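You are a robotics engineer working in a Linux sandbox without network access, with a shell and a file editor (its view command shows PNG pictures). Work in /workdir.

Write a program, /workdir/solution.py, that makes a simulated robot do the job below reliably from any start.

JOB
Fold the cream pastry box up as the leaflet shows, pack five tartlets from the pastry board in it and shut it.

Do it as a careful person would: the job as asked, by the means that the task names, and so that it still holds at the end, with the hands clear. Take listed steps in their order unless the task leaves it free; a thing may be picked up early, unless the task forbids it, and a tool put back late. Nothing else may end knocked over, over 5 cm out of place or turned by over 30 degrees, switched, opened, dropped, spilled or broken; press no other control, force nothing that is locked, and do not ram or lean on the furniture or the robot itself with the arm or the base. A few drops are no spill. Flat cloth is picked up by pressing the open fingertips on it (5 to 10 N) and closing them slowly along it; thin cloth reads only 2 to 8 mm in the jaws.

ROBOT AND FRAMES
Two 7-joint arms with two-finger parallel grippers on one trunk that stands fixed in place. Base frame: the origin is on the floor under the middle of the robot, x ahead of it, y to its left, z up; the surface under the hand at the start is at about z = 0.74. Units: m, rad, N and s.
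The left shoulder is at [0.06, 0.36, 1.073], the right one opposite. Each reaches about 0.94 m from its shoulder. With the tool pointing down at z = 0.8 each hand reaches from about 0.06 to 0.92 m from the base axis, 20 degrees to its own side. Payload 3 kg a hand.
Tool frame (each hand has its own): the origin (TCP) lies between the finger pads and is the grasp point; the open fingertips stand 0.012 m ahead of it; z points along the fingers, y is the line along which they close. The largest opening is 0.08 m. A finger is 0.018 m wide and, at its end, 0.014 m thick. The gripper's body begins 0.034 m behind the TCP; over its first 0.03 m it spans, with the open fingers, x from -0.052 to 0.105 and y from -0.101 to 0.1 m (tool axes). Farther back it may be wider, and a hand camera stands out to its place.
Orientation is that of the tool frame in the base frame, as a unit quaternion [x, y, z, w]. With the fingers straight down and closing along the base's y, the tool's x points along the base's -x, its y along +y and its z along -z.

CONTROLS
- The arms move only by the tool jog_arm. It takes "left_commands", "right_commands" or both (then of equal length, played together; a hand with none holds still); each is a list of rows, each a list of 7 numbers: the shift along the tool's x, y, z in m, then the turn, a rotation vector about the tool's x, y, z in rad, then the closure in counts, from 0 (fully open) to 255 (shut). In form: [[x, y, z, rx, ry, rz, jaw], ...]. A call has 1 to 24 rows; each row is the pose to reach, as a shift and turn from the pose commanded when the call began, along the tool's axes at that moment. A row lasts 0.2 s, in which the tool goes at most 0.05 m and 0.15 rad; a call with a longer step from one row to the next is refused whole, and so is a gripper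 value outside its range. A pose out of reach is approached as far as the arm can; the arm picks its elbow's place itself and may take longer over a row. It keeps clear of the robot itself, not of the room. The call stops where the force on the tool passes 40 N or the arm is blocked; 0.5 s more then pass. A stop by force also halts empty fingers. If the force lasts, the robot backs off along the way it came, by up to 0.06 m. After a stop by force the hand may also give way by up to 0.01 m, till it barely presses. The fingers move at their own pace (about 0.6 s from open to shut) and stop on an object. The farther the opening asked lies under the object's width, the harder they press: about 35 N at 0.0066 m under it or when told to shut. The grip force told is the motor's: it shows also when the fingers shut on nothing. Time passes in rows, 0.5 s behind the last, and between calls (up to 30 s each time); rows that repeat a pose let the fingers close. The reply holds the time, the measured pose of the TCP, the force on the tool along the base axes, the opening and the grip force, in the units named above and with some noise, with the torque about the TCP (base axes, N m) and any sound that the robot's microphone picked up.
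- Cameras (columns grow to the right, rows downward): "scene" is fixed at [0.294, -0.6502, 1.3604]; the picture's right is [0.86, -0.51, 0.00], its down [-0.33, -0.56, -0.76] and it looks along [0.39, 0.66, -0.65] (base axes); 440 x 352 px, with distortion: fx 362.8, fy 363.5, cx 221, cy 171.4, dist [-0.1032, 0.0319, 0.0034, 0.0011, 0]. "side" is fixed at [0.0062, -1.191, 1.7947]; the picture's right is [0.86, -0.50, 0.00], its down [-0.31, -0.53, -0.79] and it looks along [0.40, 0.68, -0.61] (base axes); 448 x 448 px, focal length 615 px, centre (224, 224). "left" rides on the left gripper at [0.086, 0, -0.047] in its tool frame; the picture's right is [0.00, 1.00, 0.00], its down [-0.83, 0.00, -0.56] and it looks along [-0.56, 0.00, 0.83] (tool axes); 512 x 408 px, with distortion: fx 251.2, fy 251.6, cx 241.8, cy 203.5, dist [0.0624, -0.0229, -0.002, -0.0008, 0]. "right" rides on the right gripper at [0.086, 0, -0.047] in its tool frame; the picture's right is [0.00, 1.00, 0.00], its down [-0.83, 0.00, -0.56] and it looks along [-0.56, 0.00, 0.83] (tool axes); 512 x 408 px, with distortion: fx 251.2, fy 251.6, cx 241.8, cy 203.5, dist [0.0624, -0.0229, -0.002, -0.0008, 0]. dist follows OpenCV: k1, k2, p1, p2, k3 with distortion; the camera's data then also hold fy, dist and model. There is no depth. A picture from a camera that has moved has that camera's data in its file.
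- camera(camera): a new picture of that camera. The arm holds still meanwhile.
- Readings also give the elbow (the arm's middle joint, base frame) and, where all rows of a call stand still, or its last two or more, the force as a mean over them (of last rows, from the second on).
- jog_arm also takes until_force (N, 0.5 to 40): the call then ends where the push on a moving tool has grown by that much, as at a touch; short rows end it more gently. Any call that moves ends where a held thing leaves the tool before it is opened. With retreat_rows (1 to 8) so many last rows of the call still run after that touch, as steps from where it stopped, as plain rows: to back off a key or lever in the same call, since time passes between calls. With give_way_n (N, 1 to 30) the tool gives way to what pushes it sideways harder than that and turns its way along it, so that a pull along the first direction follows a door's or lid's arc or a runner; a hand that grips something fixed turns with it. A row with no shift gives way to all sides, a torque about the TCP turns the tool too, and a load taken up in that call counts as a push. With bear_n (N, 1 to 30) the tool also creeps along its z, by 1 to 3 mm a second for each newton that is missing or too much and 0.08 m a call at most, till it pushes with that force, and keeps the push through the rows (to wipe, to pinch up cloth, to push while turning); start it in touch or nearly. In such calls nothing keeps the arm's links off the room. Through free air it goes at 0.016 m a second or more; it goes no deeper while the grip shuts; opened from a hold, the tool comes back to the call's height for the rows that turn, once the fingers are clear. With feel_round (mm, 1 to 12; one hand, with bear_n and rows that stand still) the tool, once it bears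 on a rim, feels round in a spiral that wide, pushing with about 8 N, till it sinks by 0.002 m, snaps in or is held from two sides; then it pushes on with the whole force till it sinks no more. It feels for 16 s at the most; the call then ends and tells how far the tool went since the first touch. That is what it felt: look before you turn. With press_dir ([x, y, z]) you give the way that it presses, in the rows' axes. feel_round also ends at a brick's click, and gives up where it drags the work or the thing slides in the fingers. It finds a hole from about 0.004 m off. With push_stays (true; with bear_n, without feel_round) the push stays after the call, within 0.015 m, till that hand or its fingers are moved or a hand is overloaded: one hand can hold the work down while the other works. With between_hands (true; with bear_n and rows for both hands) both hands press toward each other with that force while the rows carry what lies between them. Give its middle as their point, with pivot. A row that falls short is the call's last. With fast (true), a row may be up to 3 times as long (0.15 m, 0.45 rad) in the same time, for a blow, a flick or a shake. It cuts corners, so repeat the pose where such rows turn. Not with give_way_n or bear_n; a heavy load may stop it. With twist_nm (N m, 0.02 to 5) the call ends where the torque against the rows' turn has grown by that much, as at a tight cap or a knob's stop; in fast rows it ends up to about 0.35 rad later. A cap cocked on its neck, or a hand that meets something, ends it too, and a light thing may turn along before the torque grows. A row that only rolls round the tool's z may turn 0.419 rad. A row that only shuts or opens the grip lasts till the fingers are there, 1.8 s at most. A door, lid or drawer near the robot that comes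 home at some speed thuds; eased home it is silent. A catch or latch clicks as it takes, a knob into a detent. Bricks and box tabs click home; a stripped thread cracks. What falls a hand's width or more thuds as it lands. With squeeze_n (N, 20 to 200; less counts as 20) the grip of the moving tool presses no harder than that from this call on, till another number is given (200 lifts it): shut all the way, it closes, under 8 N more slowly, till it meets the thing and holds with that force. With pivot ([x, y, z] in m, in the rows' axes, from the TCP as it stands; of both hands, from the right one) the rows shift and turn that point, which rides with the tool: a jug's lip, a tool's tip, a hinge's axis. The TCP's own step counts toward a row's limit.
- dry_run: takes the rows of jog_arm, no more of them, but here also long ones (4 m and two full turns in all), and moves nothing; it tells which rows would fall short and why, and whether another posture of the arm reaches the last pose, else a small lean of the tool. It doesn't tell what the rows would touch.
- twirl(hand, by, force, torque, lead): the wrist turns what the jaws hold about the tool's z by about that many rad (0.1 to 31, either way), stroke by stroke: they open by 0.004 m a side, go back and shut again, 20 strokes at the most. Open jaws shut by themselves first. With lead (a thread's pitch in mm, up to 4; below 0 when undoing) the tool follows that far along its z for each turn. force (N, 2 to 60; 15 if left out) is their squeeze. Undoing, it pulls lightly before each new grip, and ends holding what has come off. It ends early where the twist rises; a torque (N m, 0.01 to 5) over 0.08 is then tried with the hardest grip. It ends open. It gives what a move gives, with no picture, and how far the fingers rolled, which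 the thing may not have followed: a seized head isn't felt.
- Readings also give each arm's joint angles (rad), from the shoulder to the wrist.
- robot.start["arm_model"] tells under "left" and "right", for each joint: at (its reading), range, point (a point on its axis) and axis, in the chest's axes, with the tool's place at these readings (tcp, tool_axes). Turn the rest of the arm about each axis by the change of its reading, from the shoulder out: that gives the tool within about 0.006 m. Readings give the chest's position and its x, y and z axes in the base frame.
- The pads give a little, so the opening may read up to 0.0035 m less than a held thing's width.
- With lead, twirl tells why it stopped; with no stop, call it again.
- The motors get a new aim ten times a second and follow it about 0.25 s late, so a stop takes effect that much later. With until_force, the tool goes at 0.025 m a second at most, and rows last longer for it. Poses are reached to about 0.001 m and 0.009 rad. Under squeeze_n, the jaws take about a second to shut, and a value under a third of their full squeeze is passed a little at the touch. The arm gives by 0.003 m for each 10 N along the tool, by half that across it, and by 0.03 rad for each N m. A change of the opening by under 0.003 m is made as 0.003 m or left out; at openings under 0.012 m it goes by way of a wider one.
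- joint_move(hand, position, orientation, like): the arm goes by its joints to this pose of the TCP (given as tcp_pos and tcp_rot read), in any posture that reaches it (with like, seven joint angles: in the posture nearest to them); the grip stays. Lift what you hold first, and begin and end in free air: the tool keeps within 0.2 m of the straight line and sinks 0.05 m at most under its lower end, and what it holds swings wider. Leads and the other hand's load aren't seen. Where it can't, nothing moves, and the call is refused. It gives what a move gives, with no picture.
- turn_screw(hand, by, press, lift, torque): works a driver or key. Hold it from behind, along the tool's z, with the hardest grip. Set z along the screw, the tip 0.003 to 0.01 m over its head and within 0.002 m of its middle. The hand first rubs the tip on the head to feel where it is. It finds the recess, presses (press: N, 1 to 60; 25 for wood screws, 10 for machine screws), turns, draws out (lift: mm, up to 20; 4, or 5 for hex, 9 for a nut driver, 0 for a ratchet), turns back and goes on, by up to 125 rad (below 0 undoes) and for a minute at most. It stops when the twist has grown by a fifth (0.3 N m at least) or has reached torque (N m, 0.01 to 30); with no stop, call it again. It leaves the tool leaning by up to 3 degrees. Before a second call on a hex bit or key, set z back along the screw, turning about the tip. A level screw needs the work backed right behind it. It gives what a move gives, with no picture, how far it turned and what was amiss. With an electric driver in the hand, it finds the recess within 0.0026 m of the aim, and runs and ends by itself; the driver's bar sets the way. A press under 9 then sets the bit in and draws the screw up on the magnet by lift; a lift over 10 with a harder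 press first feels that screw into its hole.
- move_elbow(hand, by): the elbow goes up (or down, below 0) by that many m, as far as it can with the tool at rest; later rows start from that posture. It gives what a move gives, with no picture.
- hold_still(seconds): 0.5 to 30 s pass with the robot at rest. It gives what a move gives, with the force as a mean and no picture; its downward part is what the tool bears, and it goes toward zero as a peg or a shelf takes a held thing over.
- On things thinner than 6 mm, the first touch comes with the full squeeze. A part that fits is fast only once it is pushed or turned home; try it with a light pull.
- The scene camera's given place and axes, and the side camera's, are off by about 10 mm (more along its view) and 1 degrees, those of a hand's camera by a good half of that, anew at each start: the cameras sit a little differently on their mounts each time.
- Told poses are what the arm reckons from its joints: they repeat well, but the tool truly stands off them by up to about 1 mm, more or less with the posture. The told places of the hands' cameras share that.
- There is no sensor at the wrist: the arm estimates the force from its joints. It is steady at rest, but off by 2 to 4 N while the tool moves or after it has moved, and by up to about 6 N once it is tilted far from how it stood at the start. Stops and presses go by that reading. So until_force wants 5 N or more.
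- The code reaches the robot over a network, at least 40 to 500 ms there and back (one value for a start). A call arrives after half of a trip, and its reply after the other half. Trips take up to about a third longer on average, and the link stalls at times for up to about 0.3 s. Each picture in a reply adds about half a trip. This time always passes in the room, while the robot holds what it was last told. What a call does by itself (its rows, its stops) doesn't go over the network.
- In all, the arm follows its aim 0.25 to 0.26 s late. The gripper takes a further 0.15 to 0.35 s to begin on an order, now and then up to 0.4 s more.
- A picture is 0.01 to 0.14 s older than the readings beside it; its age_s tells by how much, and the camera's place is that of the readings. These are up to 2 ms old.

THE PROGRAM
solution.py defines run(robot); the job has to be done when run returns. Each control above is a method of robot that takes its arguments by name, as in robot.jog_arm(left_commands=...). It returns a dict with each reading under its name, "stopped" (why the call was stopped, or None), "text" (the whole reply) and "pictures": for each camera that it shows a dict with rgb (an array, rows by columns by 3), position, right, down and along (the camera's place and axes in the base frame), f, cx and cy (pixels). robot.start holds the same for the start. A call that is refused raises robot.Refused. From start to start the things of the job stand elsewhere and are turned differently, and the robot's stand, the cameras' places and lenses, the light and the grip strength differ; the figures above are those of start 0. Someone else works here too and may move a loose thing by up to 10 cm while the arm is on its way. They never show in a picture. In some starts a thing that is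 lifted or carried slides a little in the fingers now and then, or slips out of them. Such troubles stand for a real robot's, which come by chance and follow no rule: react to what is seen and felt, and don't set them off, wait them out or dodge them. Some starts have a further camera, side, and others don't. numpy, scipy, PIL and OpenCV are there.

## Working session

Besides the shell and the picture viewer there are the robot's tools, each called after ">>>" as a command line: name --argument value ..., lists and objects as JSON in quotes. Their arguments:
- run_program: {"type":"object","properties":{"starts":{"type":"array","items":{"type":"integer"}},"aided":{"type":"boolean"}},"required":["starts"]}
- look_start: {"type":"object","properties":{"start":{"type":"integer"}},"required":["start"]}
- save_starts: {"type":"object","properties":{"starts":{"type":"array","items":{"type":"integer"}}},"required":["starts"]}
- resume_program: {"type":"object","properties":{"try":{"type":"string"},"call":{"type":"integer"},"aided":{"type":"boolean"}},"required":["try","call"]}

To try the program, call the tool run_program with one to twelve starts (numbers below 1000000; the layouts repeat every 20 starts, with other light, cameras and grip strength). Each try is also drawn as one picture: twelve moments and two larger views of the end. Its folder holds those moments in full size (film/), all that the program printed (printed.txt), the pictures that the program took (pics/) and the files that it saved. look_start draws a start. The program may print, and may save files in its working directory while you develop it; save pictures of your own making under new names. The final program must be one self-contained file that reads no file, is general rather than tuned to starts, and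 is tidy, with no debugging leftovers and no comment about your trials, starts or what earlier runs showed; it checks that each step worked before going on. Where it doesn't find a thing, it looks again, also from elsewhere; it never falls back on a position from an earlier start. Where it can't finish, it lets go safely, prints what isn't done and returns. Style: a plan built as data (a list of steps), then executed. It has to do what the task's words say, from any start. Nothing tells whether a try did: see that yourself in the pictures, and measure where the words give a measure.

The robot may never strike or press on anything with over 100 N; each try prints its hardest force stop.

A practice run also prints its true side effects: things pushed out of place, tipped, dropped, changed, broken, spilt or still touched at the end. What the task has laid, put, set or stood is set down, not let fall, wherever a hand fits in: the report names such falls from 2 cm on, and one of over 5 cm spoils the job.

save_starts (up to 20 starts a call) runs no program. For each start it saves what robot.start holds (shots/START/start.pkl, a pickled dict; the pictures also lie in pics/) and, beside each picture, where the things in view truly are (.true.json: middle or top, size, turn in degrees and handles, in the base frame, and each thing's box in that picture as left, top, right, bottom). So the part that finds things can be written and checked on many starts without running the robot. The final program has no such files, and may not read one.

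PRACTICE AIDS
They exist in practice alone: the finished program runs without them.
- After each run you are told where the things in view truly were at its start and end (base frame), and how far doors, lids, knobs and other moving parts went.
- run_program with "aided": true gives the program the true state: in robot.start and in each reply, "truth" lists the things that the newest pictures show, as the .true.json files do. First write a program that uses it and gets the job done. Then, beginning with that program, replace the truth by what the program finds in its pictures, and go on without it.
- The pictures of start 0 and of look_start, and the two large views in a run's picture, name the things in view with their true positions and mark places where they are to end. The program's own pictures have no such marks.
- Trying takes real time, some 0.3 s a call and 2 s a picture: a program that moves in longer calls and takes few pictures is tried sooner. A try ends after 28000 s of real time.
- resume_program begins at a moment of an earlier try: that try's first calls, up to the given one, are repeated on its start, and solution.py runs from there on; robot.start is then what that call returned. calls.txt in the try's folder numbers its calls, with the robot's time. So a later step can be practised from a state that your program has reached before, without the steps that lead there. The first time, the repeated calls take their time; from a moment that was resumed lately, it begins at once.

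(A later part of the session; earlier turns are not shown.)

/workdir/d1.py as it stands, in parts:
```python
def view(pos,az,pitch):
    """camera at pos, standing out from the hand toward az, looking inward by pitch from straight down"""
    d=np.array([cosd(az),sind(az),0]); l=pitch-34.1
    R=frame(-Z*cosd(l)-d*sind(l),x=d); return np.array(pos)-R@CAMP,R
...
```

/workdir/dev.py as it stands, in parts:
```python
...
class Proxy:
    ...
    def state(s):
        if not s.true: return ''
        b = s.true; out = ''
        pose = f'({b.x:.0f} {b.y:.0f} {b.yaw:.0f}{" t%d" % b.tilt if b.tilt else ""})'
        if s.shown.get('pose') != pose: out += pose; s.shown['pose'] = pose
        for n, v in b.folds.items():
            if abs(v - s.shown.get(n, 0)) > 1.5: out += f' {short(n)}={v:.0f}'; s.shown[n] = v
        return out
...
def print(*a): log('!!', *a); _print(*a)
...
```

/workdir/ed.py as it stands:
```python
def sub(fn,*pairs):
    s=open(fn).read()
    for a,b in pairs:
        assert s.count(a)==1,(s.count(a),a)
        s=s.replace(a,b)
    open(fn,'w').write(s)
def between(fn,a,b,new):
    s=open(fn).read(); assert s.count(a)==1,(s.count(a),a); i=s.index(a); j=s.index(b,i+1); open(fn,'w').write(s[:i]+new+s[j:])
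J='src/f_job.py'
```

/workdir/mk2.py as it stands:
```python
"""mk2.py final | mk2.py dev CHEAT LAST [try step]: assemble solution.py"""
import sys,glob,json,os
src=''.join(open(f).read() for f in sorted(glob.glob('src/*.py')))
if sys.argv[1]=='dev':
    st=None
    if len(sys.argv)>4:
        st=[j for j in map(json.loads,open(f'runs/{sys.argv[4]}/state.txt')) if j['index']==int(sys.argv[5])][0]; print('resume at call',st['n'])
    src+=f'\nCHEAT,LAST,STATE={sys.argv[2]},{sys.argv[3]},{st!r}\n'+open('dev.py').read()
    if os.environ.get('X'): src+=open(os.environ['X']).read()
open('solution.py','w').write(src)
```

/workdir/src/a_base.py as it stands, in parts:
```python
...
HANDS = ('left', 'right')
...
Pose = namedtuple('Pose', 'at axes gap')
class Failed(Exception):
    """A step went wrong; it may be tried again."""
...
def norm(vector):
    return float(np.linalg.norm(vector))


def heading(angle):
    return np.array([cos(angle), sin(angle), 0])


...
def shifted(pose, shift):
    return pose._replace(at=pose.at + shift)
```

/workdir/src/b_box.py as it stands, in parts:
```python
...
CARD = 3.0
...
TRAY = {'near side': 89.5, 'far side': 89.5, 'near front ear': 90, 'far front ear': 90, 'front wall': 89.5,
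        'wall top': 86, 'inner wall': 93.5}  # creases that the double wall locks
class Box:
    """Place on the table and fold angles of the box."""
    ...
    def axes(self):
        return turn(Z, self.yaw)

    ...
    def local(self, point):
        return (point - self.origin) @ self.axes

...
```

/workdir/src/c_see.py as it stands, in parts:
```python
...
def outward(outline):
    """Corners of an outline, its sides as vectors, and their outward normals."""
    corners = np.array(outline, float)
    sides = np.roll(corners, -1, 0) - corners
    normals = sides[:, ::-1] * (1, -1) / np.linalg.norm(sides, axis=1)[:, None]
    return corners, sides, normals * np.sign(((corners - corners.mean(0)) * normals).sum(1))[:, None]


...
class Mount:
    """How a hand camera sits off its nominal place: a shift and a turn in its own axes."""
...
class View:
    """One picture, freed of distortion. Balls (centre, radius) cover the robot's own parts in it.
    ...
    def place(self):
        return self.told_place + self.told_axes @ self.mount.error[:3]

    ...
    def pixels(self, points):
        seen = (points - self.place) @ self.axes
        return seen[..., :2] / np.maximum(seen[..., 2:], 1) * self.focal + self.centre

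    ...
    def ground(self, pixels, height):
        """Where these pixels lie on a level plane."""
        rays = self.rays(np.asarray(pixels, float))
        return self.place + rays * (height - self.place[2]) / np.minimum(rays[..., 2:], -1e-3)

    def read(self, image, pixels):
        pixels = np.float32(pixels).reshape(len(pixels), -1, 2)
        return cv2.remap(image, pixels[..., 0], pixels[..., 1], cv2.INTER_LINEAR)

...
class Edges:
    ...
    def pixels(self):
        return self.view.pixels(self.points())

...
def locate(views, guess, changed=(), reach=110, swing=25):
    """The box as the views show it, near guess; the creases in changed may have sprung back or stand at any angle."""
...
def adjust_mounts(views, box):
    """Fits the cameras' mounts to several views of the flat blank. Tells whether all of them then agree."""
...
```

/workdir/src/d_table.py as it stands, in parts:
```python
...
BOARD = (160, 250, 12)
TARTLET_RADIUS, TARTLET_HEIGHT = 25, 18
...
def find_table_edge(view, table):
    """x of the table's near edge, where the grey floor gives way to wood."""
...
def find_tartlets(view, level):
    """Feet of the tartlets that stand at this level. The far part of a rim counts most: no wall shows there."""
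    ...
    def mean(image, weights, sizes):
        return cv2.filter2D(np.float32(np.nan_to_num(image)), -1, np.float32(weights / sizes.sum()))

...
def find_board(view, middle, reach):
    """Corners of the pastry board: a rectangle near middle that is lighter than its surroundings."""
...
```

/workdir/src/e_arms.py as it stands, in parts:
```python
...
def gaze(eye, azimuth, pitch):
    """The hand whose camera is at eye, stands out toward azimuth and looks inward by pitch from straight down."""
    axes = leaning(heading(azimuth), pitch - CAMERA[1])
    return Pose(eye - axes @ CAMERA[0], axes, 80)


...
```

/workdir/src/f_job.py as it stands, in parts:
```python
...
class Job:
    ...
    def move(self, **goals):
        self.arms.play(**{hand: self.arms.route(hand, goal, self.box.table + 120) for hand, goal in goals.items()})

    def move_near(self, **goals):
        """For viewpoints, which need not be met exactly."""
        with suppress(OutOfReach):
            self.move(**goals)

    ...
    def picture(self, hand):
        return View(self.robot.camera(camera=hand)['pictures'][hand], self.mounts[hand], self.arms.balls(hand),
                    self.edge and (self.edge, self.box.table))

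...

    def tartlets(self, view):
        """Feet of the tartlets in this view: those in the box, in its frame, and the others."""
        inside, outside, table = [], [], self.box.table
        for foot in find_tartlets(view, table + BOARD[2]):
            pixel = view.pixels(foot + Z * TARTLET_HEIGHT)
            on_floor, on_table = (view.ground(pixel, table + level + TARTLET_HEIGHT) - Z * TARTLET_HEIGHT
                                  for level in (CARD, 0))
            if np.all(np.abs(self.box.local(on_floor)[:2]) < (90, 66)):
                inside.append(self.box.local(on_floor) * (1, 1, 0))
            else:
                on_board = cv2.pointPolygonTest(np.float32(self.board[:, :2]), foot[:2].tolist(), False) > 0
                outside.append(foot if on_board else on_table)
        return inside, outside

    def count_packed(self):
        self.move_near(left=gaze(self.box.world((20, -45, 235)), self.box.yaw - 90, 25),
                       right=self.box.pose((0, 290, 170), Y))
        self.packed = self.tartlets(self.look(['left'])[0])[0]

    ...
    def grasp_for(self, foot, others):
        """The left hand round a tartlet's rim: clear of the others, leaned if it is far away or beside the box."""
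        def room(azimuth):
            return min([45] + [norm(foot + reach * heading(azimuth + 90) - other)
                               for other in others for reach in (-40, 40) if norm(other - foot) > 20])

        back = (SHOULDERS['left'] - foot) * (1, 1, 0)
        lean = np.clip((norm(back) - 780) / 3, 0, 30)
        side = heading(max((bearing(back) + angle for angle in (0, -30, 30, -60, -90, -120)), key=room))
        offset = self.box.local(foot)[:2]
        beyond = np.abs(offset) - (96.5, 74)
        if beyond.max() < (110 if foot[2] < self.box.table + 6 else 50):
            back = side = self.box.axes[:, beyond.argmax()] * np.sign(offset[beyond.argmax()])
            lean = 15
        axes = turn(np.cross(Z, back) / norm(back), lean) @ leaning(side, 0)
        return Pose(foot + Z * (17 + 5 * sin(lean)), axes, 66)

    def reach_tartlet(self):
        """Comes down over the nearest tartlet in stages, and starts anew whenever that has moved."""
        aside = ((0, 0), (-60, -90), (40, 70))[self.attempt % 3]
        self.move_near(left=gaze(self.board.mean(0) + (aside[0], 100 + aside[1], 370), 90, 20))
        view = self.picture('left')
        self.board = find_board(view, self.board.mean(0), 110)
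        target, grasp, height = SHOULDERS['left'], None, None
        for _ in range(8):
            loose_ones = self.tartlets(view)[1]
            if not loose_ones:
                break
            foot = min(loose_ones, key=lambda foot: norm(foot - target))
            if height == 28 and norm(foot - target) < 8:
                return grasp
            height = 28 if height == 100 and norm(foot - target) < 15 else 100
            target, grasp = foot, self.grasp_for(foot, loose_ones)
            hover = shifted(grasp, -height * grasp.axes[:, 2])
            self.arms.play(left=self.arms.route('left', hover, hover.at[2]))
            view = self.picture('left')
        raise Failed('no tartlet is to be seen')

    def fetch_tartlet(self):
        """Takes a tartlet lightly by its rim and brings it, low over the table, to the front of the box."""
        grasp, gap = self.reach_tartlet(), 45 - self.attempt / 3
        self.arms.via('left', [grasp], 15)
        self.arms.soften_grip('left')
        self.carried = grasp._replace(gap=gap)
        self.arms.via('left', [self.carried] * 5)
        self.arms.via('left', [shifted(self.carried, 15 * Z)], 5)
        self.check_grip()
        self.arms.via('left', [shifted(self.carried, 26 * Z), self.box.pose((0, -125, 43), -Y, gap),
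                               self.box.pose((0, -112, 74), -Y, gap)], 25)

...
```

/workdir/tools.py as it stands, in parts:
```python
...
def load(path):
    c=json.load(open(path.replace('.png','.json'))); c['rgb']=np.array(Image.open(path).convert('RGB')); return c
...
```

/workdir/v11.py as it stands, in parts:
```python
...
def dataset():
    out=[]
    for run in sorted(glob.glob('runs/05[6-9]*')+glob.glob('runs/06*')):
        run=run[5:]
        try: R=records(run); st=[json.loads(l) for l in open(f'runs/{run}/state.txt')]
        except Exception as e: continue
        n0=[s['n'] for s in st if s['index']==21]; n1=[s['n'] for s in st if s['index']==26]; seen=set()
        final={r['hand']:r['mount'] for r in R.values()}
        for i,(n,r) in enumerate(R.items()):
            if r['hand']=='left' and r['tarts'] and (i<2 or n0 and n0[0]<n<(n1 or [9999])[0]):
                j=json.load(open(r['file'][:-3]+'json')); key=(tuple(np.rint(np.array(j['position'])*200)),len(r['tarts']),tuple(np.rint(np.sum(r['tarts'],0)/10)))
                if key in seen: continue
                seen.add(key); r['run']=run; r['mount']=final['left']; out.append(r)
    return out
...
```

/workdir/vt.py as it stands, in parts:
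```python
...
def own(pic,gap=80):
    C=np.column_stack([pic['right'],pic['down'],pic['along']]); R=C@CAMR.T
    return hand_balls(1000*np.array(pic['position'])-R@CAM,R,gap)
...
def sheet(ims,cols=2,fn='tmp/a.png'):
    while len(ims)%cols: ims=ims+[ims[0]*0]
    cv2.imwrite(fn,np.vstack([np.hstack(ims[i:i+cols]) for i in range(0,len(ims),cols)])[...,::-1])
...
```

View /workdir/runs/068_start90/film.png

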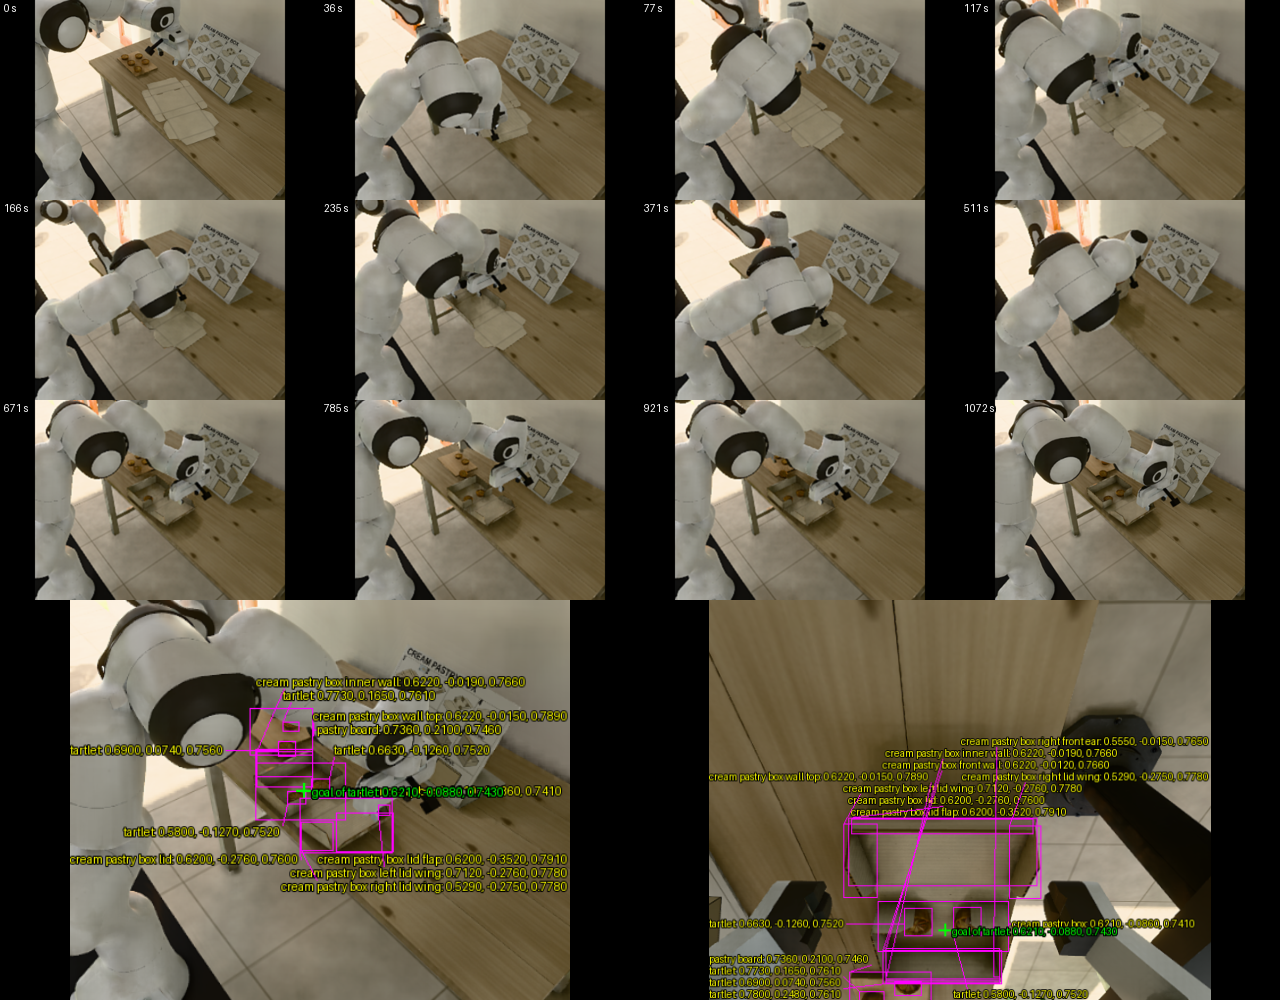

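```bash
cd /workdir && ls runs/068_start90/; ls runs/068_start90/pics | grep png | tail -70 | tr '\n' ' '; sed -n 345,420p runs/068_start90/calls.txt | cut -c1-150; cat vt.py; cat v20.py
```

```text
calls.txt
film
film.png
pics
printed.txt
solution.py
473_left.png 475_left.png 477_left.png 479_left.png 481_left.png 483_left.png 485_left.png 487_left.png 489_left.png 491_left.png 497_left.png 498_right.png 501_left.png 503_left.png 505_left.png 507_left.png 509_left.png 511_left.png 513_left.png 515_left.png 517_left.png 519_left.png 525_left.png 526_right.png 528_left.png 530_left.png 533_left.png 535_left.png 537_left.png 539_left.png 541_left.png 543_left.png 545_left.png 547_left.png 553_left.png 554_right.png 556_left.png 558_left.png 560_left.png 562_left.png 564_left.png 567_left.png 569_left.png 571_left.png 573_left.png 575_left.png 581_left.png 582_right.png 584_left.png 586_left.png 588_left.png 590_left.png 592_left.png 594_left.png 596_left.png 598_left.png 600_left.png 602_left.png 609_left.png 610_right.png 612_left.png 614_left.png 616_left.png 618_left.png 620_left.png 622_left.png 624_left.png 626_left.png 628_left.png 630_left.png 345 710.2 s camera
346 713.1 s jog_arm
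347 713.4 s camera
348 716.4 s jog_arm
349 716.7 s camera
350 720.3 s jog_arm
351 720.6 s camera
352 722.4 s jog_arm
353 722.7 s camera
354 724.1 s jog_arm
355 725.1 s jog_arm
356 726.9 s jog_arm
357 729.3 s jog_arm
358 730.2 s jog_arm
359 732.2 s jog_arm
360 735.5 s jog_arm
361 737.8 s jog_arm
362 738.1 s camera
363 740.9 s jog_arm
364 743.7 s jog_arm
365 745.2 s jog_arm
366 745.6 s camera
367 750.1 s jog_arm
368 750.3 s camera
369 753.2 s jog_arm
370 753.5 s camera
371 756.7 s jog_arm
372 757.0 s camera
373 760.0 s jog_arm
374 760.2 s camera
375 763.4 s jog_arm
376 763.7 s camera
377 766.7 s jog_arm
378 766.9 s camera
379 770.3 s jog_arm
380 770.6 s camera
381 773.6 s jog_arm
382 773.9 s camera
383 777.2 s jog_arm
384 777.4 s camera
385 779.4 s hold_still
386 780.8 s jog_arm
387 782.8 s jog_arm
388 785.2 s jog_arm
389 787.9 s jog_arm
390 788.2 s camera
391 788.6 s camera
392 791.5 s jog_arm
393 791.8 s camera
394 795.0 s jog_arm
395 795.3 s camera
396 798.0 s jog_arm
397 798.3 s camera
398 799.9 s jog_arm
399 800.2 s camera
400 803.8 s jog_arm
401 804.0 s camera
402 807.0 s jog_arm
403 807.3 s camera
404 808.9 s jog_arm
405 809.2 s camera
406 812.5 s jog_arm
407 812.8 s camera
408 815.9 s jog_arm
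409 816.1 s camera
410 818.4 s jog_arm
411 818.7 s camera
412 820.6 s hold_still
413 821.9 s jog_arm
414 823.9 s jog_arm
415 826.3 s jog_arm
416 828.2 s jog_arm
417 828.5 s camera
418 828.9 s camera
419 832.6 s jog_arm
420 832.9 s camera
"""offline helpers for the vision tests"""
import json,glob,time,sys

for f in ('a_base','b_box','c_see','d_table'): exec(open(f'src/{f}.py').read())
from tools import load
np.set_printoptions(suppress=True,precision=2,linewidth=170)
FLAT={'':(0,0),'right side':(96.5,0),'left side':(-96.5,0),'back wall':(0,74),'front wall':(0,-74),'lid':(0,122),'wall top':(0,-122),'inner wall':(0,-129),'lid flap':(0,260),
 'right lid wing':(92,191),'left lid wing':(-92,191)}
def myname(n): return n.replace('cream pastry box','').strip().replace('right','near').replace('left','far').replace('lid wing','wing').replace('lid flap','flap')
def truebox(truth):
    parts={t['name'].replace('cream pastry box','').strip():t for t in truth if t['name'].startswith('cream')}
    P=[];Q=[]
    for n,q in list(FLAT.items())[:9]:
        if n not in parts: continue
        p=parts[n].get('pivot',parts[n].get('centre'))
        if p[2]<0.7435: P.append(p[:2]);Q.append(q)
    P=np.array(P)*1000;Q=np.array(Q,float); yaw=parts['']['yaw'] if '' in parts else None
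    if len(P)>3 or yaw is None:
        p=P-P.mean(0);q=Q-Q.mean(0); y=np.degrees(np.arctan2((q[:,0]*p[:,1]-q[:,1]*p[:,0]).sum(),(p*q).sum()))
        yaw=y if yaw is None else yaw+np.clip(wrap(y-yaw),-.5,.5)
    o=P.mean(0)-turn(Z,yaw)[:2,:2]@Q.mean(0); b=Box(*o,yaw%360,740.)
    for n,t in parts.items():
        if myname(n) in b.folds: b.folds[myname(n)]=t['now']
    return b
CAM=np.array([86,0,-47.]); CAMR=np.array([[0,1,0],[-0.828,0,-0.561],[-0.561,0,0.828]]).T
def own(pic,gap=80):
    C=np.column_stack([pic['right'],pic['down'],pic['along']]); R=C@CAMR.T
    return hand_balls(1000*np.array(pic['position'])-R@CAM,R,gap)
def draw(view,box,k=2,panels=NAMES):
    im=np.clip(view.rgb,0,255).astype(np.uint8); im[~view.clear]//=2
    im=cv2.resize(im,None,fx=k,fy=k,interpolation=cv2.INTER_CUBIC)
    e=Edges(view,box,panels).in_view()
    if len(e.panel):
        st=view.steps(e.pixels(),e.normal,np.array([-1,0,1])).max(1)/EDGE
        for p,s in zip(e.pixels(),st): cv2.circle(im,tuple(np.rint(((p+.5)*k-.5)*16).astype(int).tolist()),14,(0,255,0) if s>.7 else (255,255,0) if s>.35 else (255,0,0),-1,cv2.LINE_AA,4)
    return im
def sheet(ims,cols=2,fn='tmp/a.png'):
    while len(ims)%cols: ims=ims+[ims[0]*0]
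    cv2.imwrite(fn,np.vstack([np.hstack(ims[i:i+cols]) for i in range(0,len(ims),cols)])[...,::-1])
def diff(a,b): return np.array([a.x-b.x,a.y-b.y,wrap(a.yaw-b.yaw)])
def records(run):
    R=[json.loads(l) for l in open(f'runs/{run}/views.txt')]
    F=[f for f in sorted(glob.glob(f'runs/{run}/pics/*.png'),key=lambda f:int(f.split('/')[-1].split('_')[0])) if '/000_' not in f][-len(R):]
    for r,f in zip(R,F): r['file']=f; assert r['hand'] in f.split('/')[-1]
    return {r['n']:r for r in R}
EDGES={0:415,1:406,2:462,4:467,6:506,8:448,9:504,11:502,12:515,15:510,16:411,17:458,19:496}
def view_of(r):
    m=Mount(); m.error[:]=r['mount']; return View(load(r['file']),m,[(np.array(b[:3]),b[3]) for b in r['balls']],(r.get('edge') or EDGES[int(r['file'].split('start')[1].split('/')[0])%20],740))
def looks(run): return [json.loads(l) for l in open(f'runs/{run}/looks.txt')]
exec(open('vt.py').read())
R=records(sys.argv[1]); ims=[]
for n in map(int,sys.argv[2:]):
    v=view_of(R[n]); im=np.clip(v.rgb,0,255).astype(np.uint8); im[~v.clear]//=2
    for t in R[n]['tarts']:
        for a in range(0,360,15): cv2.circle(im,tuple(np.rint(v.pixels(np.array(t)+9*Z+25*heading(a))).astype(int).tolist()),1,(0,255,0),-1)
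    F=find_tartlets(v,752); print(n,v.place,F)
    ims.append(im)
sheet(ims)
```

```bash
cd /workdir && cat > v21.py <<'E'
"""v21.py RUN picnumbers...: tartlets found in pictures of a final-build run"""
exec(open('vt.py').read())
ims=[]
for n in sys.argv[2:]:
    f=glob.glob(f'runs/{sys.argv[1]}/pics/{int(n):03d}_*.png')[0]; pic=load(f)
    v=View(pic,Mount(),own(pic)); im=np.clip(v.rgb,0,255).astype(np.uint8); im[~v.clear]//=2
    F=find_tartlets(v,752); print(n,v.place,[x[:2].round().tolist() for x in F])
    for t in F:
        for a in range(0,360,30): cv2.circle(im,tuple(np.rint(v.pixels(np.array(t)+18*Z+25*heading(a))).astype(int).tolist()),1,(0,255,0),-1)
    cv2.putText(im,str(n),(5,20),0,.7,(255,0,0),2)
    ims.append(im)
sheet(ims,3)
E
ls runs/068_start90/pics | grep png | sort -n | tr '\n' ' ' | sed 's/.png//g' | tail -c 1700; echo; python3 v21.py 068_start90 473 475 477 479 481 483 485 487 489
```

```text
000_left 000_right 000_scene 000_side 002_left 003_right 009_right 015_right 018_right 025_right 033_right 042_right 050_right 052_right 054_right 057_right 060_right 065_left 067_left 070_left 075_right 082_right 087_right 097_left 099_right 103_right 119_left 120_right 124_right 134_left 135_right 138_right 148_left 149_right 153_right 166_left 167_right 170_right 183_left 184_right 187_left 200_left 201_right 204_left 217_left 218_right 229_left 268_left 269_right 275_left 276_right 284_left 285_right 301_left 302_right 312_left 313_right 323_left 324_right 334_left 335_right 342_left 343_right 346_left 348_left 350_left 352_left 360_right 364_left 367_left 369_left 371_left 394_left 395_right 397_left 399_left 401_left 403_left 412_right 417_left 419_left 421_left 423_left 425_left 427_left 429_left 431_left 433_left 435_left 442_left 443_right 445_left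 447_left 449_left 451_left 453_left 455_left 457_left 459_left 461_left 463_left 470_left 471_right 473_left 475_left 477_left 479_left 481_left 483_left 485_left 487_left 489_left 491_left 497_left 498_right 501_left 503_left 505_left 507_left 509_left 511_left 513_left 515_left 517_left 519_left 525_left 526_right 528_left 530_left 533_left 535_left 537_left 539_left 541_left 543_left 545_left 547_left 553_left 554_right 556_left 558_left 560_left 562_left 564_left 567_left 569_left 571_left 573_left 575_left 581_left 582_right 584_left 586_left 588_left 590_left 592_left 594_left 596_left 598_left 600_left 602_left 609_left 610_right 612_left 614_left 616_left 618_left 620_left 622_left 624_left 626_left 628_left 630_left 
473 [600.6 -42.  975.2] [[664.0, -123.0], [582.0, -123.0]]
475 [ 775.9  382.8 1122.7] [[782.0, 250.0], [775.0, 168.0], [693.0, 87.0], [668.0, -104.0], [589.0, -106.0]]
477 [687.8 195.  878.5] [[692.0, 88.0]]
479 [690.3 178.4 809.8] [[691.0, 96.0]]
481 [615.1 132.  916.7] [[773.0, 168.0], [684.0, 78.0], [765.0, 237.0]]
483 [690.8 193.5 879.6] [[693.0, 88.0]]
485 [691.  178.3 809.7] [[691.0, 96.0]]
487 [616.3 131.  916.8] [[774.0, 168.0], [684.0, 78.0], [766.0, 238.0]]
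489 [690.9 192.8 879.3] [[693.0, 87.0]]
```

View /workdir/tmp/a.png

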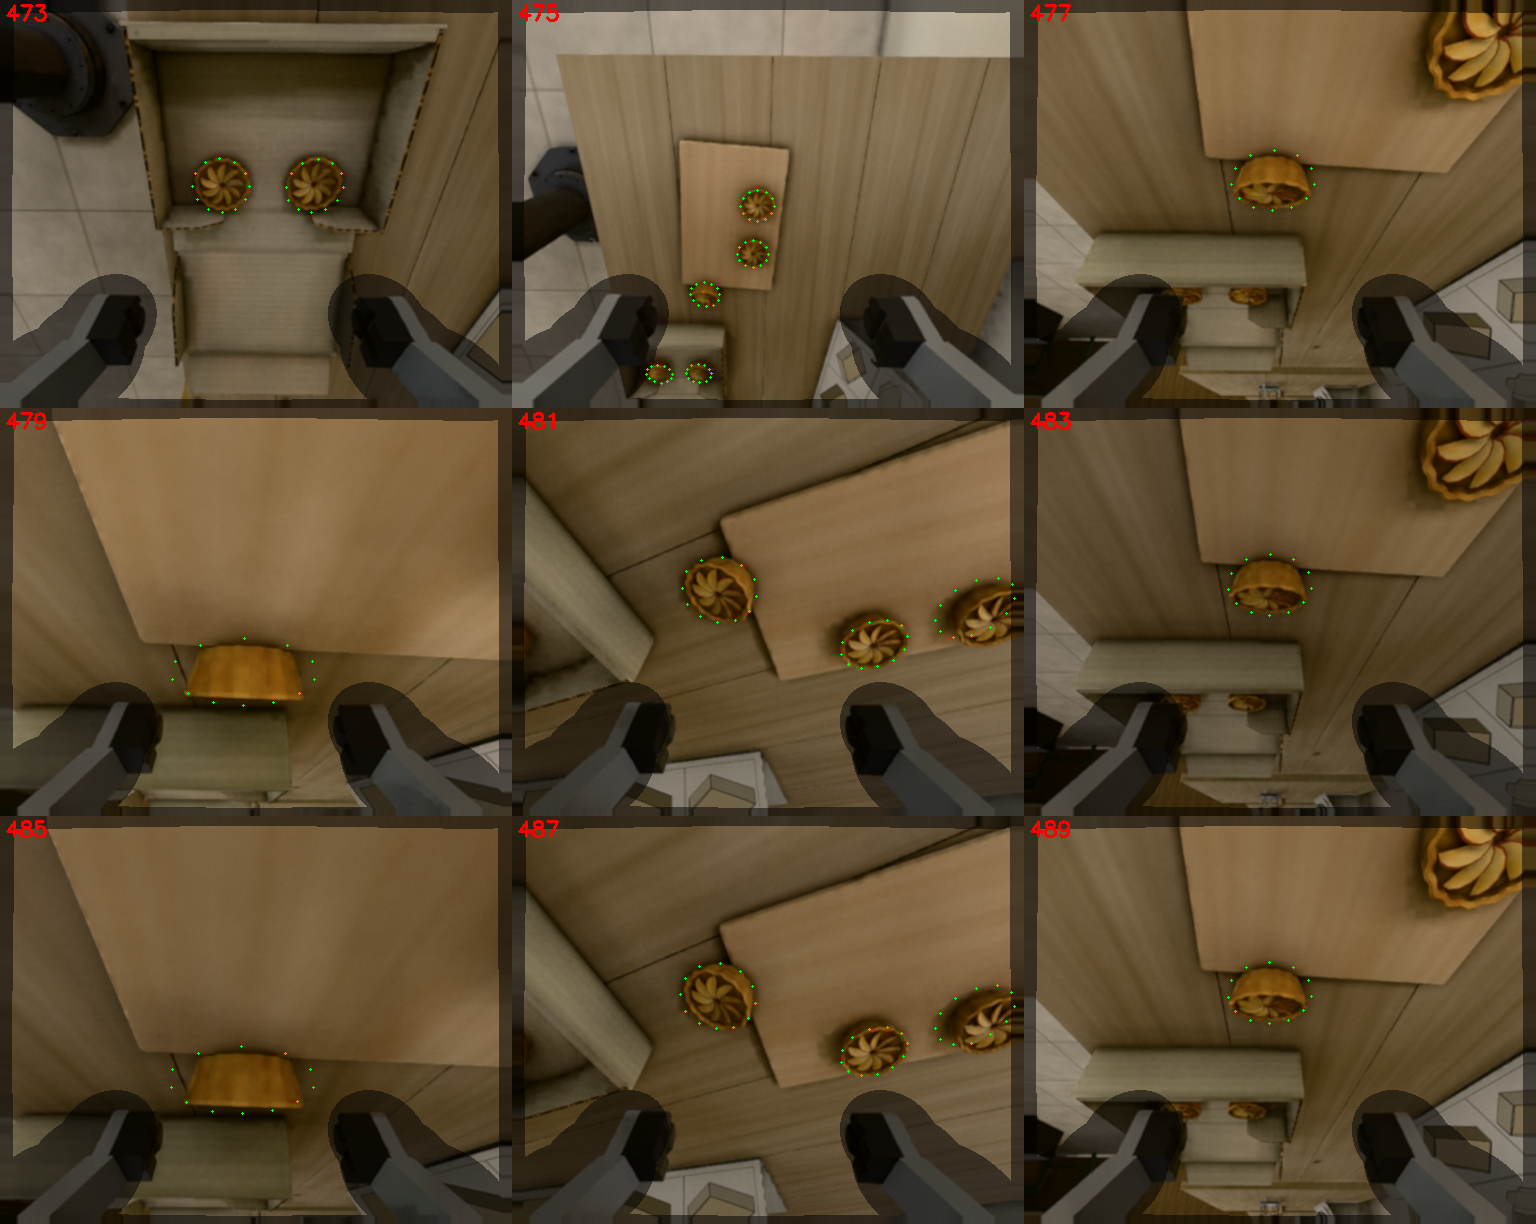

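```bash
cd /workdir && sed -n 80,140p dev.py; tail -1 runs/065_start81/state.txt | cut -c1-1500; sed -n 296,346p runs/068_start90/calls.txt | tr '\n' ';'
```

```text
        if not CHEAT: raise
        log('  LOOK FAILED'); views = [self.picture(h) for h in hands]
    finally:
        with open('looks.txt', 'a') as f: f.write(json.dumps(dict(step=self.step_name, views=[v.n for v in views], guess=flat(guess), changed=list(changed), true=self.robot.true and flat(self.robot.true))) + '\n')
    report(self, views, guess, changed, 'look')
    if CHEAT and self.mounts['left'].error.any():
        T = self.robot.true
        if CHEAT > 1 or norm((self.box.origin - T.origin)[:2]) > 3 or abs(wrap(self.box.yaw - T.yaw)) > 1.5: self.box = Box(T.x, T.y, T.yaw, self.box.table, self.box.folds)
        self.box.folds = dict(T.folds)
    return views
def dev_tartlets(self, view):
    a, b = _tartlets(self, view); T = self.robot.tarts
    if T:
        err = lambda p: min((p - t + 9 * Z for t in T), key=norm)
        log('  tartlets in', [np.rint(p[:2]).astype(int).tolist() for p in a], 'out', len(b), 'of', len(T), 'err', *[np.rint(err(p)).astype(int) for p in [self.box.world(q + 3 * Z) for q in a] + b])
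    return a, b
def dev_carry_out(self, step):
    P = self.robot; self.step_name = step.name; i = PLAN.index(step)
    keep = dict(aim={h: [p.at.tolist(), p.axes.tolist(), p.gap] for h, p in self.arms.aim.items()}, box=flat(self.box), mounts={h: m.error.tolist() for h, m in self.mounts.items()}, edge=self.edge,
                board=None if self.board is None else self.board.tolist(), packed=[p.tolist() for p in self.packed], home=self.home and flat(self.home), clicks=self.arms.clicks, n=P.n, index=i)
    with open('state.txt', 'a') as f: f.write(json.dumps(keep) + '\n')
    log(f'== {i} {step.name} (after call {P.n})')
    ok = _carry_out(self, step)
    if i < 4: report(self, None, None, (), 'now'); log(f'  table {self.box.table:.1f} edge {self.edge} board {self.board[:, 1].min() if self.board is not None else 0:.0f}', *[m.error for m in self.mounts.values()])
    log(f'-- {i} {"ok" if ok else "FAILED"} attempts={self.attempt + 1}', ' '.join(f'{short(n)}={P.true.folds[n]:.0f}' for k in step.rests for n in k.split(' + ')) if P.true else '')
    return ok
Job.look, Job.picture, Job.carry_out, Job.tartlets = dev_look, dev_picture, dev_carry_out, dev_tartlets
_print = print
def print(*a): log('!!', *a); _print(*a)
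def run(robot):
    P = Proxy(robot); first = 0
    if STATE: P.n = STATE['n']; P.start = P.hold_still(seconds=0.5)
    job = P.job = Job(P)
    if STATE:
        S = STATE; first = S['index']; job.arms.aim = {h: Pose(np.array(a), np.array(b), g) for h, (a, b, g) in S['aim'].items()}; job.box = Box(**S['box'])
        for h in HANDS: job.mounts[h].error[:] = S['mounts'][h]
        job.home = S.get('home') and Box(**S['home']); job.edge = S['edge']; job.board = np.array(S['board']); job.packed = [np.array(p) for p in S['packed']]; job.arms.clicks = S['clicks']
    try:
        if 'extra' in globals(): extra(job)
        for step in PLAN[first:LAST + 1]:
            if not job.carry_out(step): print('Not done:', step.name); break
        job.stand_clear(); log('END', P.t, P.true and {short(n): round(v) for n, v in P.true.folds.items() if 'tab' not in n})
    except Exception:
        log(traceback.format_exc()); raise
{"aim": {"left": [[563.2855575057879, -113.40698028586286, 915.1899572988215], [[-0.0006391014263974795, 0.9999997905351127, -0.00010236746305098761], [0.9874135999223896, 0.0006472478124449616, 0.15815803412592183], [0.15815806725448356, 0.0, -0.9874138067509114]], 80], "right": [[583.4522298817524, -370.9098231694696, 922.1999999999999], [[0.0006472478124449004, -0.9999997905351128, 0.0], [-0.9999997905351128, -0.0006472478124449004, 0.0], [0.0, 0.0, -1.0]], 80]}, "box": {"x": 583.1040174190346, "y": -80.86516102855336, "yaw": 180.0422863694719, "table": 740.1999999999999, "folds": {"near side": 89.5, "far side": 89.5, "near front ear": 90.0, "far front ear": 90.0, "near back ear": 90.50422632082194, "far back ear": 91.22743830598915, "front wall": 89.5, "wall top": 86.0, "inner wall": 93.5, "near tab": 0.0, "far tab": 0.0, "back wall": 5.7282670182910485,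 "lid": 5.573907854448551, "flap": 49.79775161721943, "near wing": 91.12002832117354, "far wing": 90.08910660378346}}, "mounts": {"left": [2.9522866661761653, -3.6202000577752926, 4.819960609151097, 0.16751291331278062, -0.04919811439078294, 0.25185987550737066], "right": [5.259056053501113, 4.742480693594555, 7.65986183786687, 0.2933922729932811, 0.17808733809878843, 0.10503867810521231]}, "edge": 410.0, "board": [[724.8690234865338, 118.34087391320783, 752.1999999999999], [789.9468863786618, 264.508147136024, 752.1999999999999], [561.5605219680116, 366.19230790497403, 752.1999999999999], [496.4826590758836, 220.025034682
296 633.6 s camera;297 636.7 s jog_arm;298 637.0 s camera;299 640.6 s jog_arm;300 640.9 s camera;301 643.9 s jog_arm;302 644.2 s camera;303 645.9 s jog_arm;304 646.1 s camera;305 647.5 s jog_arm;306 648.4 s jog_arm;307 650.2 s jog_arm;308 652.0 s jog_arm;309 653.3 s jog_arm;310 656.9 s jog_arm;311 659.1 s jog_arm;312 659.4 s camera;313 662.2 s jog_arm;314 665.2 s jog_arm;315 666.5 s jog_arm;316 666.8 s camera;317 670.6 s jog_arm;318 670.8 s camera;319 673.9 s jog_arm;320 674.2 s camera;321 675.8 s jog_arm;322 676.1 s camera;323 677.5 s jog_arm;324 678.4 s jog_arm;325 679.9 s jog_arm;326 682.4 s jog_arm;327 683.4 s jog_arm;328 685.3 s jog_arm;329 686.6 s hold_still;330 687.9 s hold_still;331 689.1 s hold_still;332 690.4 s hold_still;333 692.1 s hold_still;334 693.5 s jog_arm;335 695.5 s jog_arm;336 697.9 s jog_arm;337 699.6 s jog_arm;338 700.9 s hold_still;339 702.1 s hold_still;340 703.4 s hold_still;341 704.7 s hold_still;342 706.9 s jog_arm;343 709.5 s jog_arm;344 709.8 s camera;345 710.2 s camera;346 713.1 s jog_arm;
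```

```bash
cd /workdir && python3 - <<'E'
from ed import *
sub('src/f_job.py',
('''    def tartlets(self, view):
        """Feet of the tartlets in this view: those in the box, in its frame, and the others."""
        inside, outside, table = [], [], self.box.table
        for foot in find_tartlets(view, table + BOARD[2]):
            pixel = view.pixels(foot + Z * TARTLET_HEIGHT)
            on_floor, on_table = (view.ground(pixel, table + level + TARTLET_HEIGHT) - Z * TARTLET_HEIGHT
                                  for level in (CARD, 0))
            if np.all(np.abs(self.box.local(on_floor)[:2]) < (90, 66)):
                inside.append(self.box.local(on_floor) * (1, 1, 0))
            else:
                on_board = cv2.pointPolygonTest(np.float32(self.board[:, :2]), foot[:2].tolist(), False) > 0
                outside.append(foot if on_board else on_table)
        return inside, outside
''','''    def off_board(self, point):
        """How far a point lies outside the board, and the outward direction of the edge nearest to it."""
        corners, _, normals = outward(self.board[:, :2])
        beyond = ((point[:2] - corners) * normals).sum(1)
        return beyond.max(), np.append(normals[beyond.argmax()], 0)

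    def tartlets(self, view):
        """Feet of the tartlets in this view: those in the box, in its frame, and the others."""
        inside, outside, table = [], [], self.box.table
        for foot in find_tartlets(view, table + BOARD[2]):
            pixel = view.pixels(foot + Z * TARTLET_HEIGHT)
            level = np.interp(self.off_board(foot)[0], (2, 12, 30), (BOARD[2], 8, 0))  # between, it leans on the edge
            in_box, loose_one = (view.ground(pixel, table + height + TARTLET_HEIGHT) - Z * TARTLET_HEIGHT
                                 for height in (CARD, level))
            if np.all(np.abs(self.box.local(in_box)[:2]) < (90, 66)):
                inside.append(self.box.local(in_box) * (1, 1, 0))
            else:
                outside.append(loose_one)
        return inside, outside
'''),
('''        """The left hand round a tartlet's rim: clear of the others, leaned if it is far away or beside the box."""
''','''        """The left hand round a tartlet's rim: clear of the others, the board's edge and the box's walls."""
'''),
('''        offset = self.box.local(foot)[:2]
        beyond = np.abs(offset) - (96.5, 74)
        if beyond.max() < (110 if foot[2] < self.box.table + 6 else 50):
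''','''        off, out = self.off_board(foot)
        if 2 < off < 50:
            side = out * np.sign(out @ heading(110))
        offset = self.box.local(foot)[:2]
        beyond = np.abs(offset) - (96.5, 74)
        if beyond.max() < (110 if off > 25 else 50):
'''),
('''            if height == 28 and norm(foot - target) < 8:
                return grasp
''','''            if height == 28 and norm(foot - target) < 8:
                return grasp
            if -15 < self.off_board(foot)[0] < 40:
                return self.reach_at_edge(foot)
'''),
('''    def fetch_tartlet(self):
''','''    def reach_at_edge(self, guess):
        """A tartlet at the board's edge may lie tilted: only a look from straight above tells its place."""
        self.move_near(left=gaze(guess + 200 * Z, 70, 20))
        loose_ones = sorted(self.tartlets(self.picture('left'))[1], key=lambda foot: norm(foot - guess))
        if not loose_ones or norm(loose_ones[0] - guess) > 40:
            raise Failed("the tartlet at the board's edge is not to be seen")
        grasp = self.grasp_for(loose_ones[0], loose_ones)
        self.move(left=shifted(grasp, -50 * grasp.axes[:, 2]))
        return grasp

    def fetch_tartlet(self):
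'''))
E
cat > mkstate.py <<'E'
"""mkstate.py RUN CALL INDEX x y yaw [fold=angle ...]: a state.txt for resuming a final-build run in the dev build"""
exec(open('vt.py').read()); exec(open('src/e_arms.py').read())
run,call,index=sys.argv[1],int(sys.argv[2]),int(sys.argv[3])
F=[f for f in sorted(glob.glob(f'runs/{run}/pics/*.png'),key=lambda f:int(f.split('/')[-1].split('_')[0])) if '/000_' not in f]
hands=''.join(f.split('_')[-1][0] for f in F); i=hands.index('rrrlll',2)
M={h:Mount() for h in HANDS}
def V(f,brink=None): p=load(f); return View(p,M[f.split('_')[-1][:-4]],own(p),brink)
edge=find_table_edge(V([f for f in F[:2] if 'right' in f][0]),740)
views=[V(f,(edge,740)) for f in F[i:i+6]]
box=locate([V(F[i-1],(edge,740))],Box(560,-180,180,740),reach=150,swing=20); print(adjust_mounts(views,box),[m.error for m in M.values()])
ov=V([f for f in F[:2] if 'left' in f][0]); board=find_board(ov,np.mean(find_tartlets(ov,752),0),50)
edge=find_table_edge(V([f for f in F[:2] if 'right' in f][0]),740)
folds=dict(Box(0,0,0,0).folds)
if index>13: folds.update(TRAY); folds.update({'near back ear':90,'far back ear':90})
if index>19: folds.update({'back wall':6,'lid':6,'flap':52,'near wing':90,'far wing':90})
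folds.update({a.split('=')[0].replace('_',' '):float(a.split('=')[1]) for a in sys.argv[7:]})
b=dict(x=float(sys.argv[4]),y=float(sys.argv[5]),yaw=float(sys.argv[6]),table=740.2,folds=folds)
open(f'runs/{run}/state.txt','w').write(json.dumps(dict(aim={},box=b,home=b,mounts={h:m.error.tolist() for h,m in M.items()},edge=edge,board=board.tolist(),packed=[],clicks=2*(index>14),n=call,index=index))+'\n')
E
python3 - <<'E'
from ed import *
sub('dev.py',("job.arms.aim = {h: Pose(np.array(a), np.array(b), g) for h, (a, b, g) in S['aim'].items()};","job.arms.aim.update({h: Pose(np.array(a), np.array(b), g) for h, (a, b, g) in S['aim'].items()});"))
E
python3 mkstate.py 068_start90 366 23 621 -86 180; cat > tmp/x_count.py <<'E'
def extra(job): job.count_packed()
E
X=tmp/x_count.py python3 mk2.py dev 0 26 068_start90 23
```

```text
True [array([-1.55, -0.96,  3.64, -0.44, -0.16, -0.35]), array([ 3.25,  2.43,  5.71, -0.59, -0.08, -0.09])]
resume at call 366
```

>>> resume_program --try "068_start90" --call 366 --aided true

```text
start 90: the program crashed; ended at 749 s after 3 calls; force stops 0; side effects: none; picture: runs/069_start90/film.png
truly, at the start (base frame, m): cream pastry box middle [0.695, -0.199, 0.741], turned 164.0 degrees; tartlet middle [0.703, 0.296, 0.761], turned 176.0 degrees; cream pastry box inside top [0.694, -0.2, 0.743], turned 164.0 degrees; tartlet middle [0.773, 0.165, 0.761], turned -84.0 degrees; tartlet middle [0.78, 0.248, 0.761], turned -109.0 degrees; tartlet middle [0.697, 0.213, 0.761], turned -159.0 degrees; tartlet middle [0.69, 0.129, 0.761], turned -134.0 degrees; cream pastry box right back ear middle [0.552, -0.259, 0.741], turned to 0.0 degrees (shut 90.0, open 0.0); cream pastry box back wall middle [0.667, -0.293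, 0.741], turned to -0.0 degrees (shut 90.0, open 0.0); cream pastry box right side middle [0.579, -0.165, 0.741], turned to 0.0 degrees (shut 90.0, open 0.0); cream pastry box right lid wing middle [0.535, -0.354, 0.741], turned to 0.0 degrees (shut 90.0, open 0.0); cream pastry box lid middle [0.641, -0.382, 0.741], turned to 0.0 degrees (shut 90.0, open 0.0); pastry board middle [0.736, 0.21, 0.746], turned 176.0 degrees; cream pastry box right front ear middle [0.607, -0.069, 0.741], turned to -0.0 degrees (shut 90.0, open 0.0); cream pastry box front wall middle [0.723, -0.104, 0.741], turned to -0.0 degrees (shut 90.0, open 0.0); cream pastry box left back ear middle [0.783, -0.326, 0.741], turned to 0.0 degrees (shut 90.0, open 0.0)
truly, at the end (base frame, m): cream pastry box middle [0.621, -0.086, 0.741], turned 180.0 degrees; tartlet middle [0.58, -0.127, 0.752], turned 122.0 degrees; cream pastry box inside top [0.621, -0.088, 0.743], turned 180.0 degrees; tartlet middle [0.663, -0.126, 0.752], turned 124.0 degrees; tartlet middle [0.78, 0.248, 0.761], turned -109.0 degrees; tartlet middle [0.69, 0.074, 0.756], turned -82.0 degrees; tartlet middle [0.773, 0.165, 0.761], turned -84.0 degrees; cream pastry box lid flap middle [0.62, -0.352, 0.791], turned to 53.3 degrees (shut 90.0, open 0.0); cream pastry box right back ear middle [0.552, -0.156, 0.765], turned to 91.2 degrees (shut 90.0, open 0.0); cream pastry box wall top middle [0.622, -0.015, 0.789], turned to 91.8 degrees (shut 90.0, open 0.0); cream pastry box right side middle [0.525, -0.085, 0.766], turned to 91.3 degrees (shut 90.0, open 0.0); cream pastry box left back ear middle [0.691, -0.156, 0.765], turned to 91.5 degrees (shut 90.0, open 0.0); cream pastry box inner wall middle [0.622, -0.019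, 0.766], turned to 87.4 degrees (shut 90.0, open 0.0); cream pastry box back wall middle [0.621, -0.184, 0.744], turned to 5.7 degrees (shut 90.0, open 0.0); cream pastry box front wall middle [0.622, -0.012, 0.766], turned to 89.4 degrees (shut 90.0, open 0.0); cream pastry box right front ear middle [0.555, -0.015, 0.765], turned to 89.6 degrees (shut 90.0, open 0.0)
truly, parts that move: cream pastry box right back ear turns from 90 (shut) to 0 (open) degrees: 0 at the start, -1.3 to 154.4 on the way, 91.2 at the end; cream pastry box back wall turns from 90 (shut) to 0 (open) degrees: -0 at the start, -0.5 to 5.7 on the way, 5.7 at the end; cream pastry box right side turns from 90 (shut) to 0 (open) degrees: 0 at the start, -1.2 to 135.1 on the way, 91.3 at the end; cream pastry box right lid wing turns from 90 (shut) to 0 (open) degrees: 0 at the start, 0 to 155.9 on the way, 91.9 at the end; cream pastry box lid turns from 90 (shut) to 0 (open) degrees: 0 at the start, -0.2 to 39.3 on the way, 5.4 at the end; cream pastry box right front ear turns from 90 (shut) to 0 (open) degrees: -0 at the start, -1.3 to 153.6 on the way, 89.6 at the end; cream pastry box front wall turns from 90 (shut) to 0 (open) degrees: -0 at the start, -0 to 91.2 on the way, 89.4 at the end; cream pastry box left back ear turns from 90 (shut) to 0 (open) degrees: 0 at the start, -1.7 to 155.2 on the way, 91.5 at the end
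Traceback (most recent call last):
  File "solution.py", line 1718, in run
    if 'extra' in globals(): extra(job)
                             ~~~~~^^^^^
  File "solution.py", line 1724, in extra
    def extra(job): job.count_packed()
                    ~~~~~~~~~~~~~~~~^^
  File "solution.py", line 1297, in count_packed
    self.packed = self.tartlets(self.look(['left'])[0])[0]
                                ~~~~~~~~~^^^^^^^^^^
  File "solution.py", line 1683, in dev_look
    with open('looks.txt', 'a') as f: f.write(json.dumps(dict(step=self.step_name, views=[v.n for v in views], guess=flat(guess), changed=list(changed), true=self.robot.true and flat(self.robot.true))) + '\n')
                                                                   ^^^^^^^^^^^^^^
AttributeError: 'Job' object has no attribute 'step_name'
```

```bash
cd /workdir && cat > tmp/x_count.py <<'E'
def extra(job): job.step_name = 'extra'; job.count_packed()
E
X=tmp/x_count.py python3 mk2.py dev 0 26 068_start90 23; grep -A22 '== 16' runs/065_start81/log.txt | cut -c1-150; grep -n "reach_at_edge\|off_board" src/f_job.py
```

```text
resume at call 366
== 16 crease the back wall and the lid (after call 225)
#226 433s take_wall:1 l |
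#227 436s take_wall:2 l g3.0/25.5 |
#228 438s crease_lid:6 l g3.0/26.1 r |(582 -83 180 t9)
#229 440s crease_lid:8 r |(582 -84 180 t9)
#230 442s crease_lid:9 l e[-0.1  0.3  3.6] F[ 2 -3 12] g3.0/25.6 |(582 -84 180) lid=5
#231 448s crease_lid:13 r |(583 -84 180) lid=12 flap=2
#232 451s crease_lid:13 r | lid=39
#233 453s crease_lid:14 still |
#234 458s crease_lid:19 r | BW=43 lid=17
#235 461s crease_lid:21 r e[-0.2 -0.2  1.5] | lid=1 flap=0
#236 465s crease_lid:23 still |(583 -85 180)
#237 466s crease_lid:24 r |(583 -84 180) lid=6
#238 470s leave_wall:2 l | BW=4
#239 471s carry_out:14 l r |
  look d=(0.2 1.3 0.0) s=0.88/584 WT=86/92 IW=94/87 BW=5/4 lid=5/6
-- 16 ok attempts=1 BW=4 lid=6
== 17 fold the far wing in (after call 241)
#242 476s fold_on_lid:5 l r |(583 -85 180)
#243 478s fold_on_lid:6 r |(582 -84 180)
#244 480s fold_on_lid:7 l e[-0.3  1.4  6.9] F[ 3 -4 17] |(583 -84 179 t7) FW=15
#245 485s fold_on_lid:8 r e[-0.5 -0.1  2.8] |(584 -85 179 t10) FW=154
#246 492s fold_on_lid:9 still |
528:    def off_board(self, point):
539:            level = np.interp(self.off_board(foot)[0], (2, 12, 30), (BOARD[2], 8, 0))  # between, it leans on the edge
574:        off, out = self.off_board(foot)
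599:            if -15 < self.off_board(foot)[0] < 40:
600:                return self.reach_at_edge(foot)
608:    def reach_at_edge(self, guess):
```

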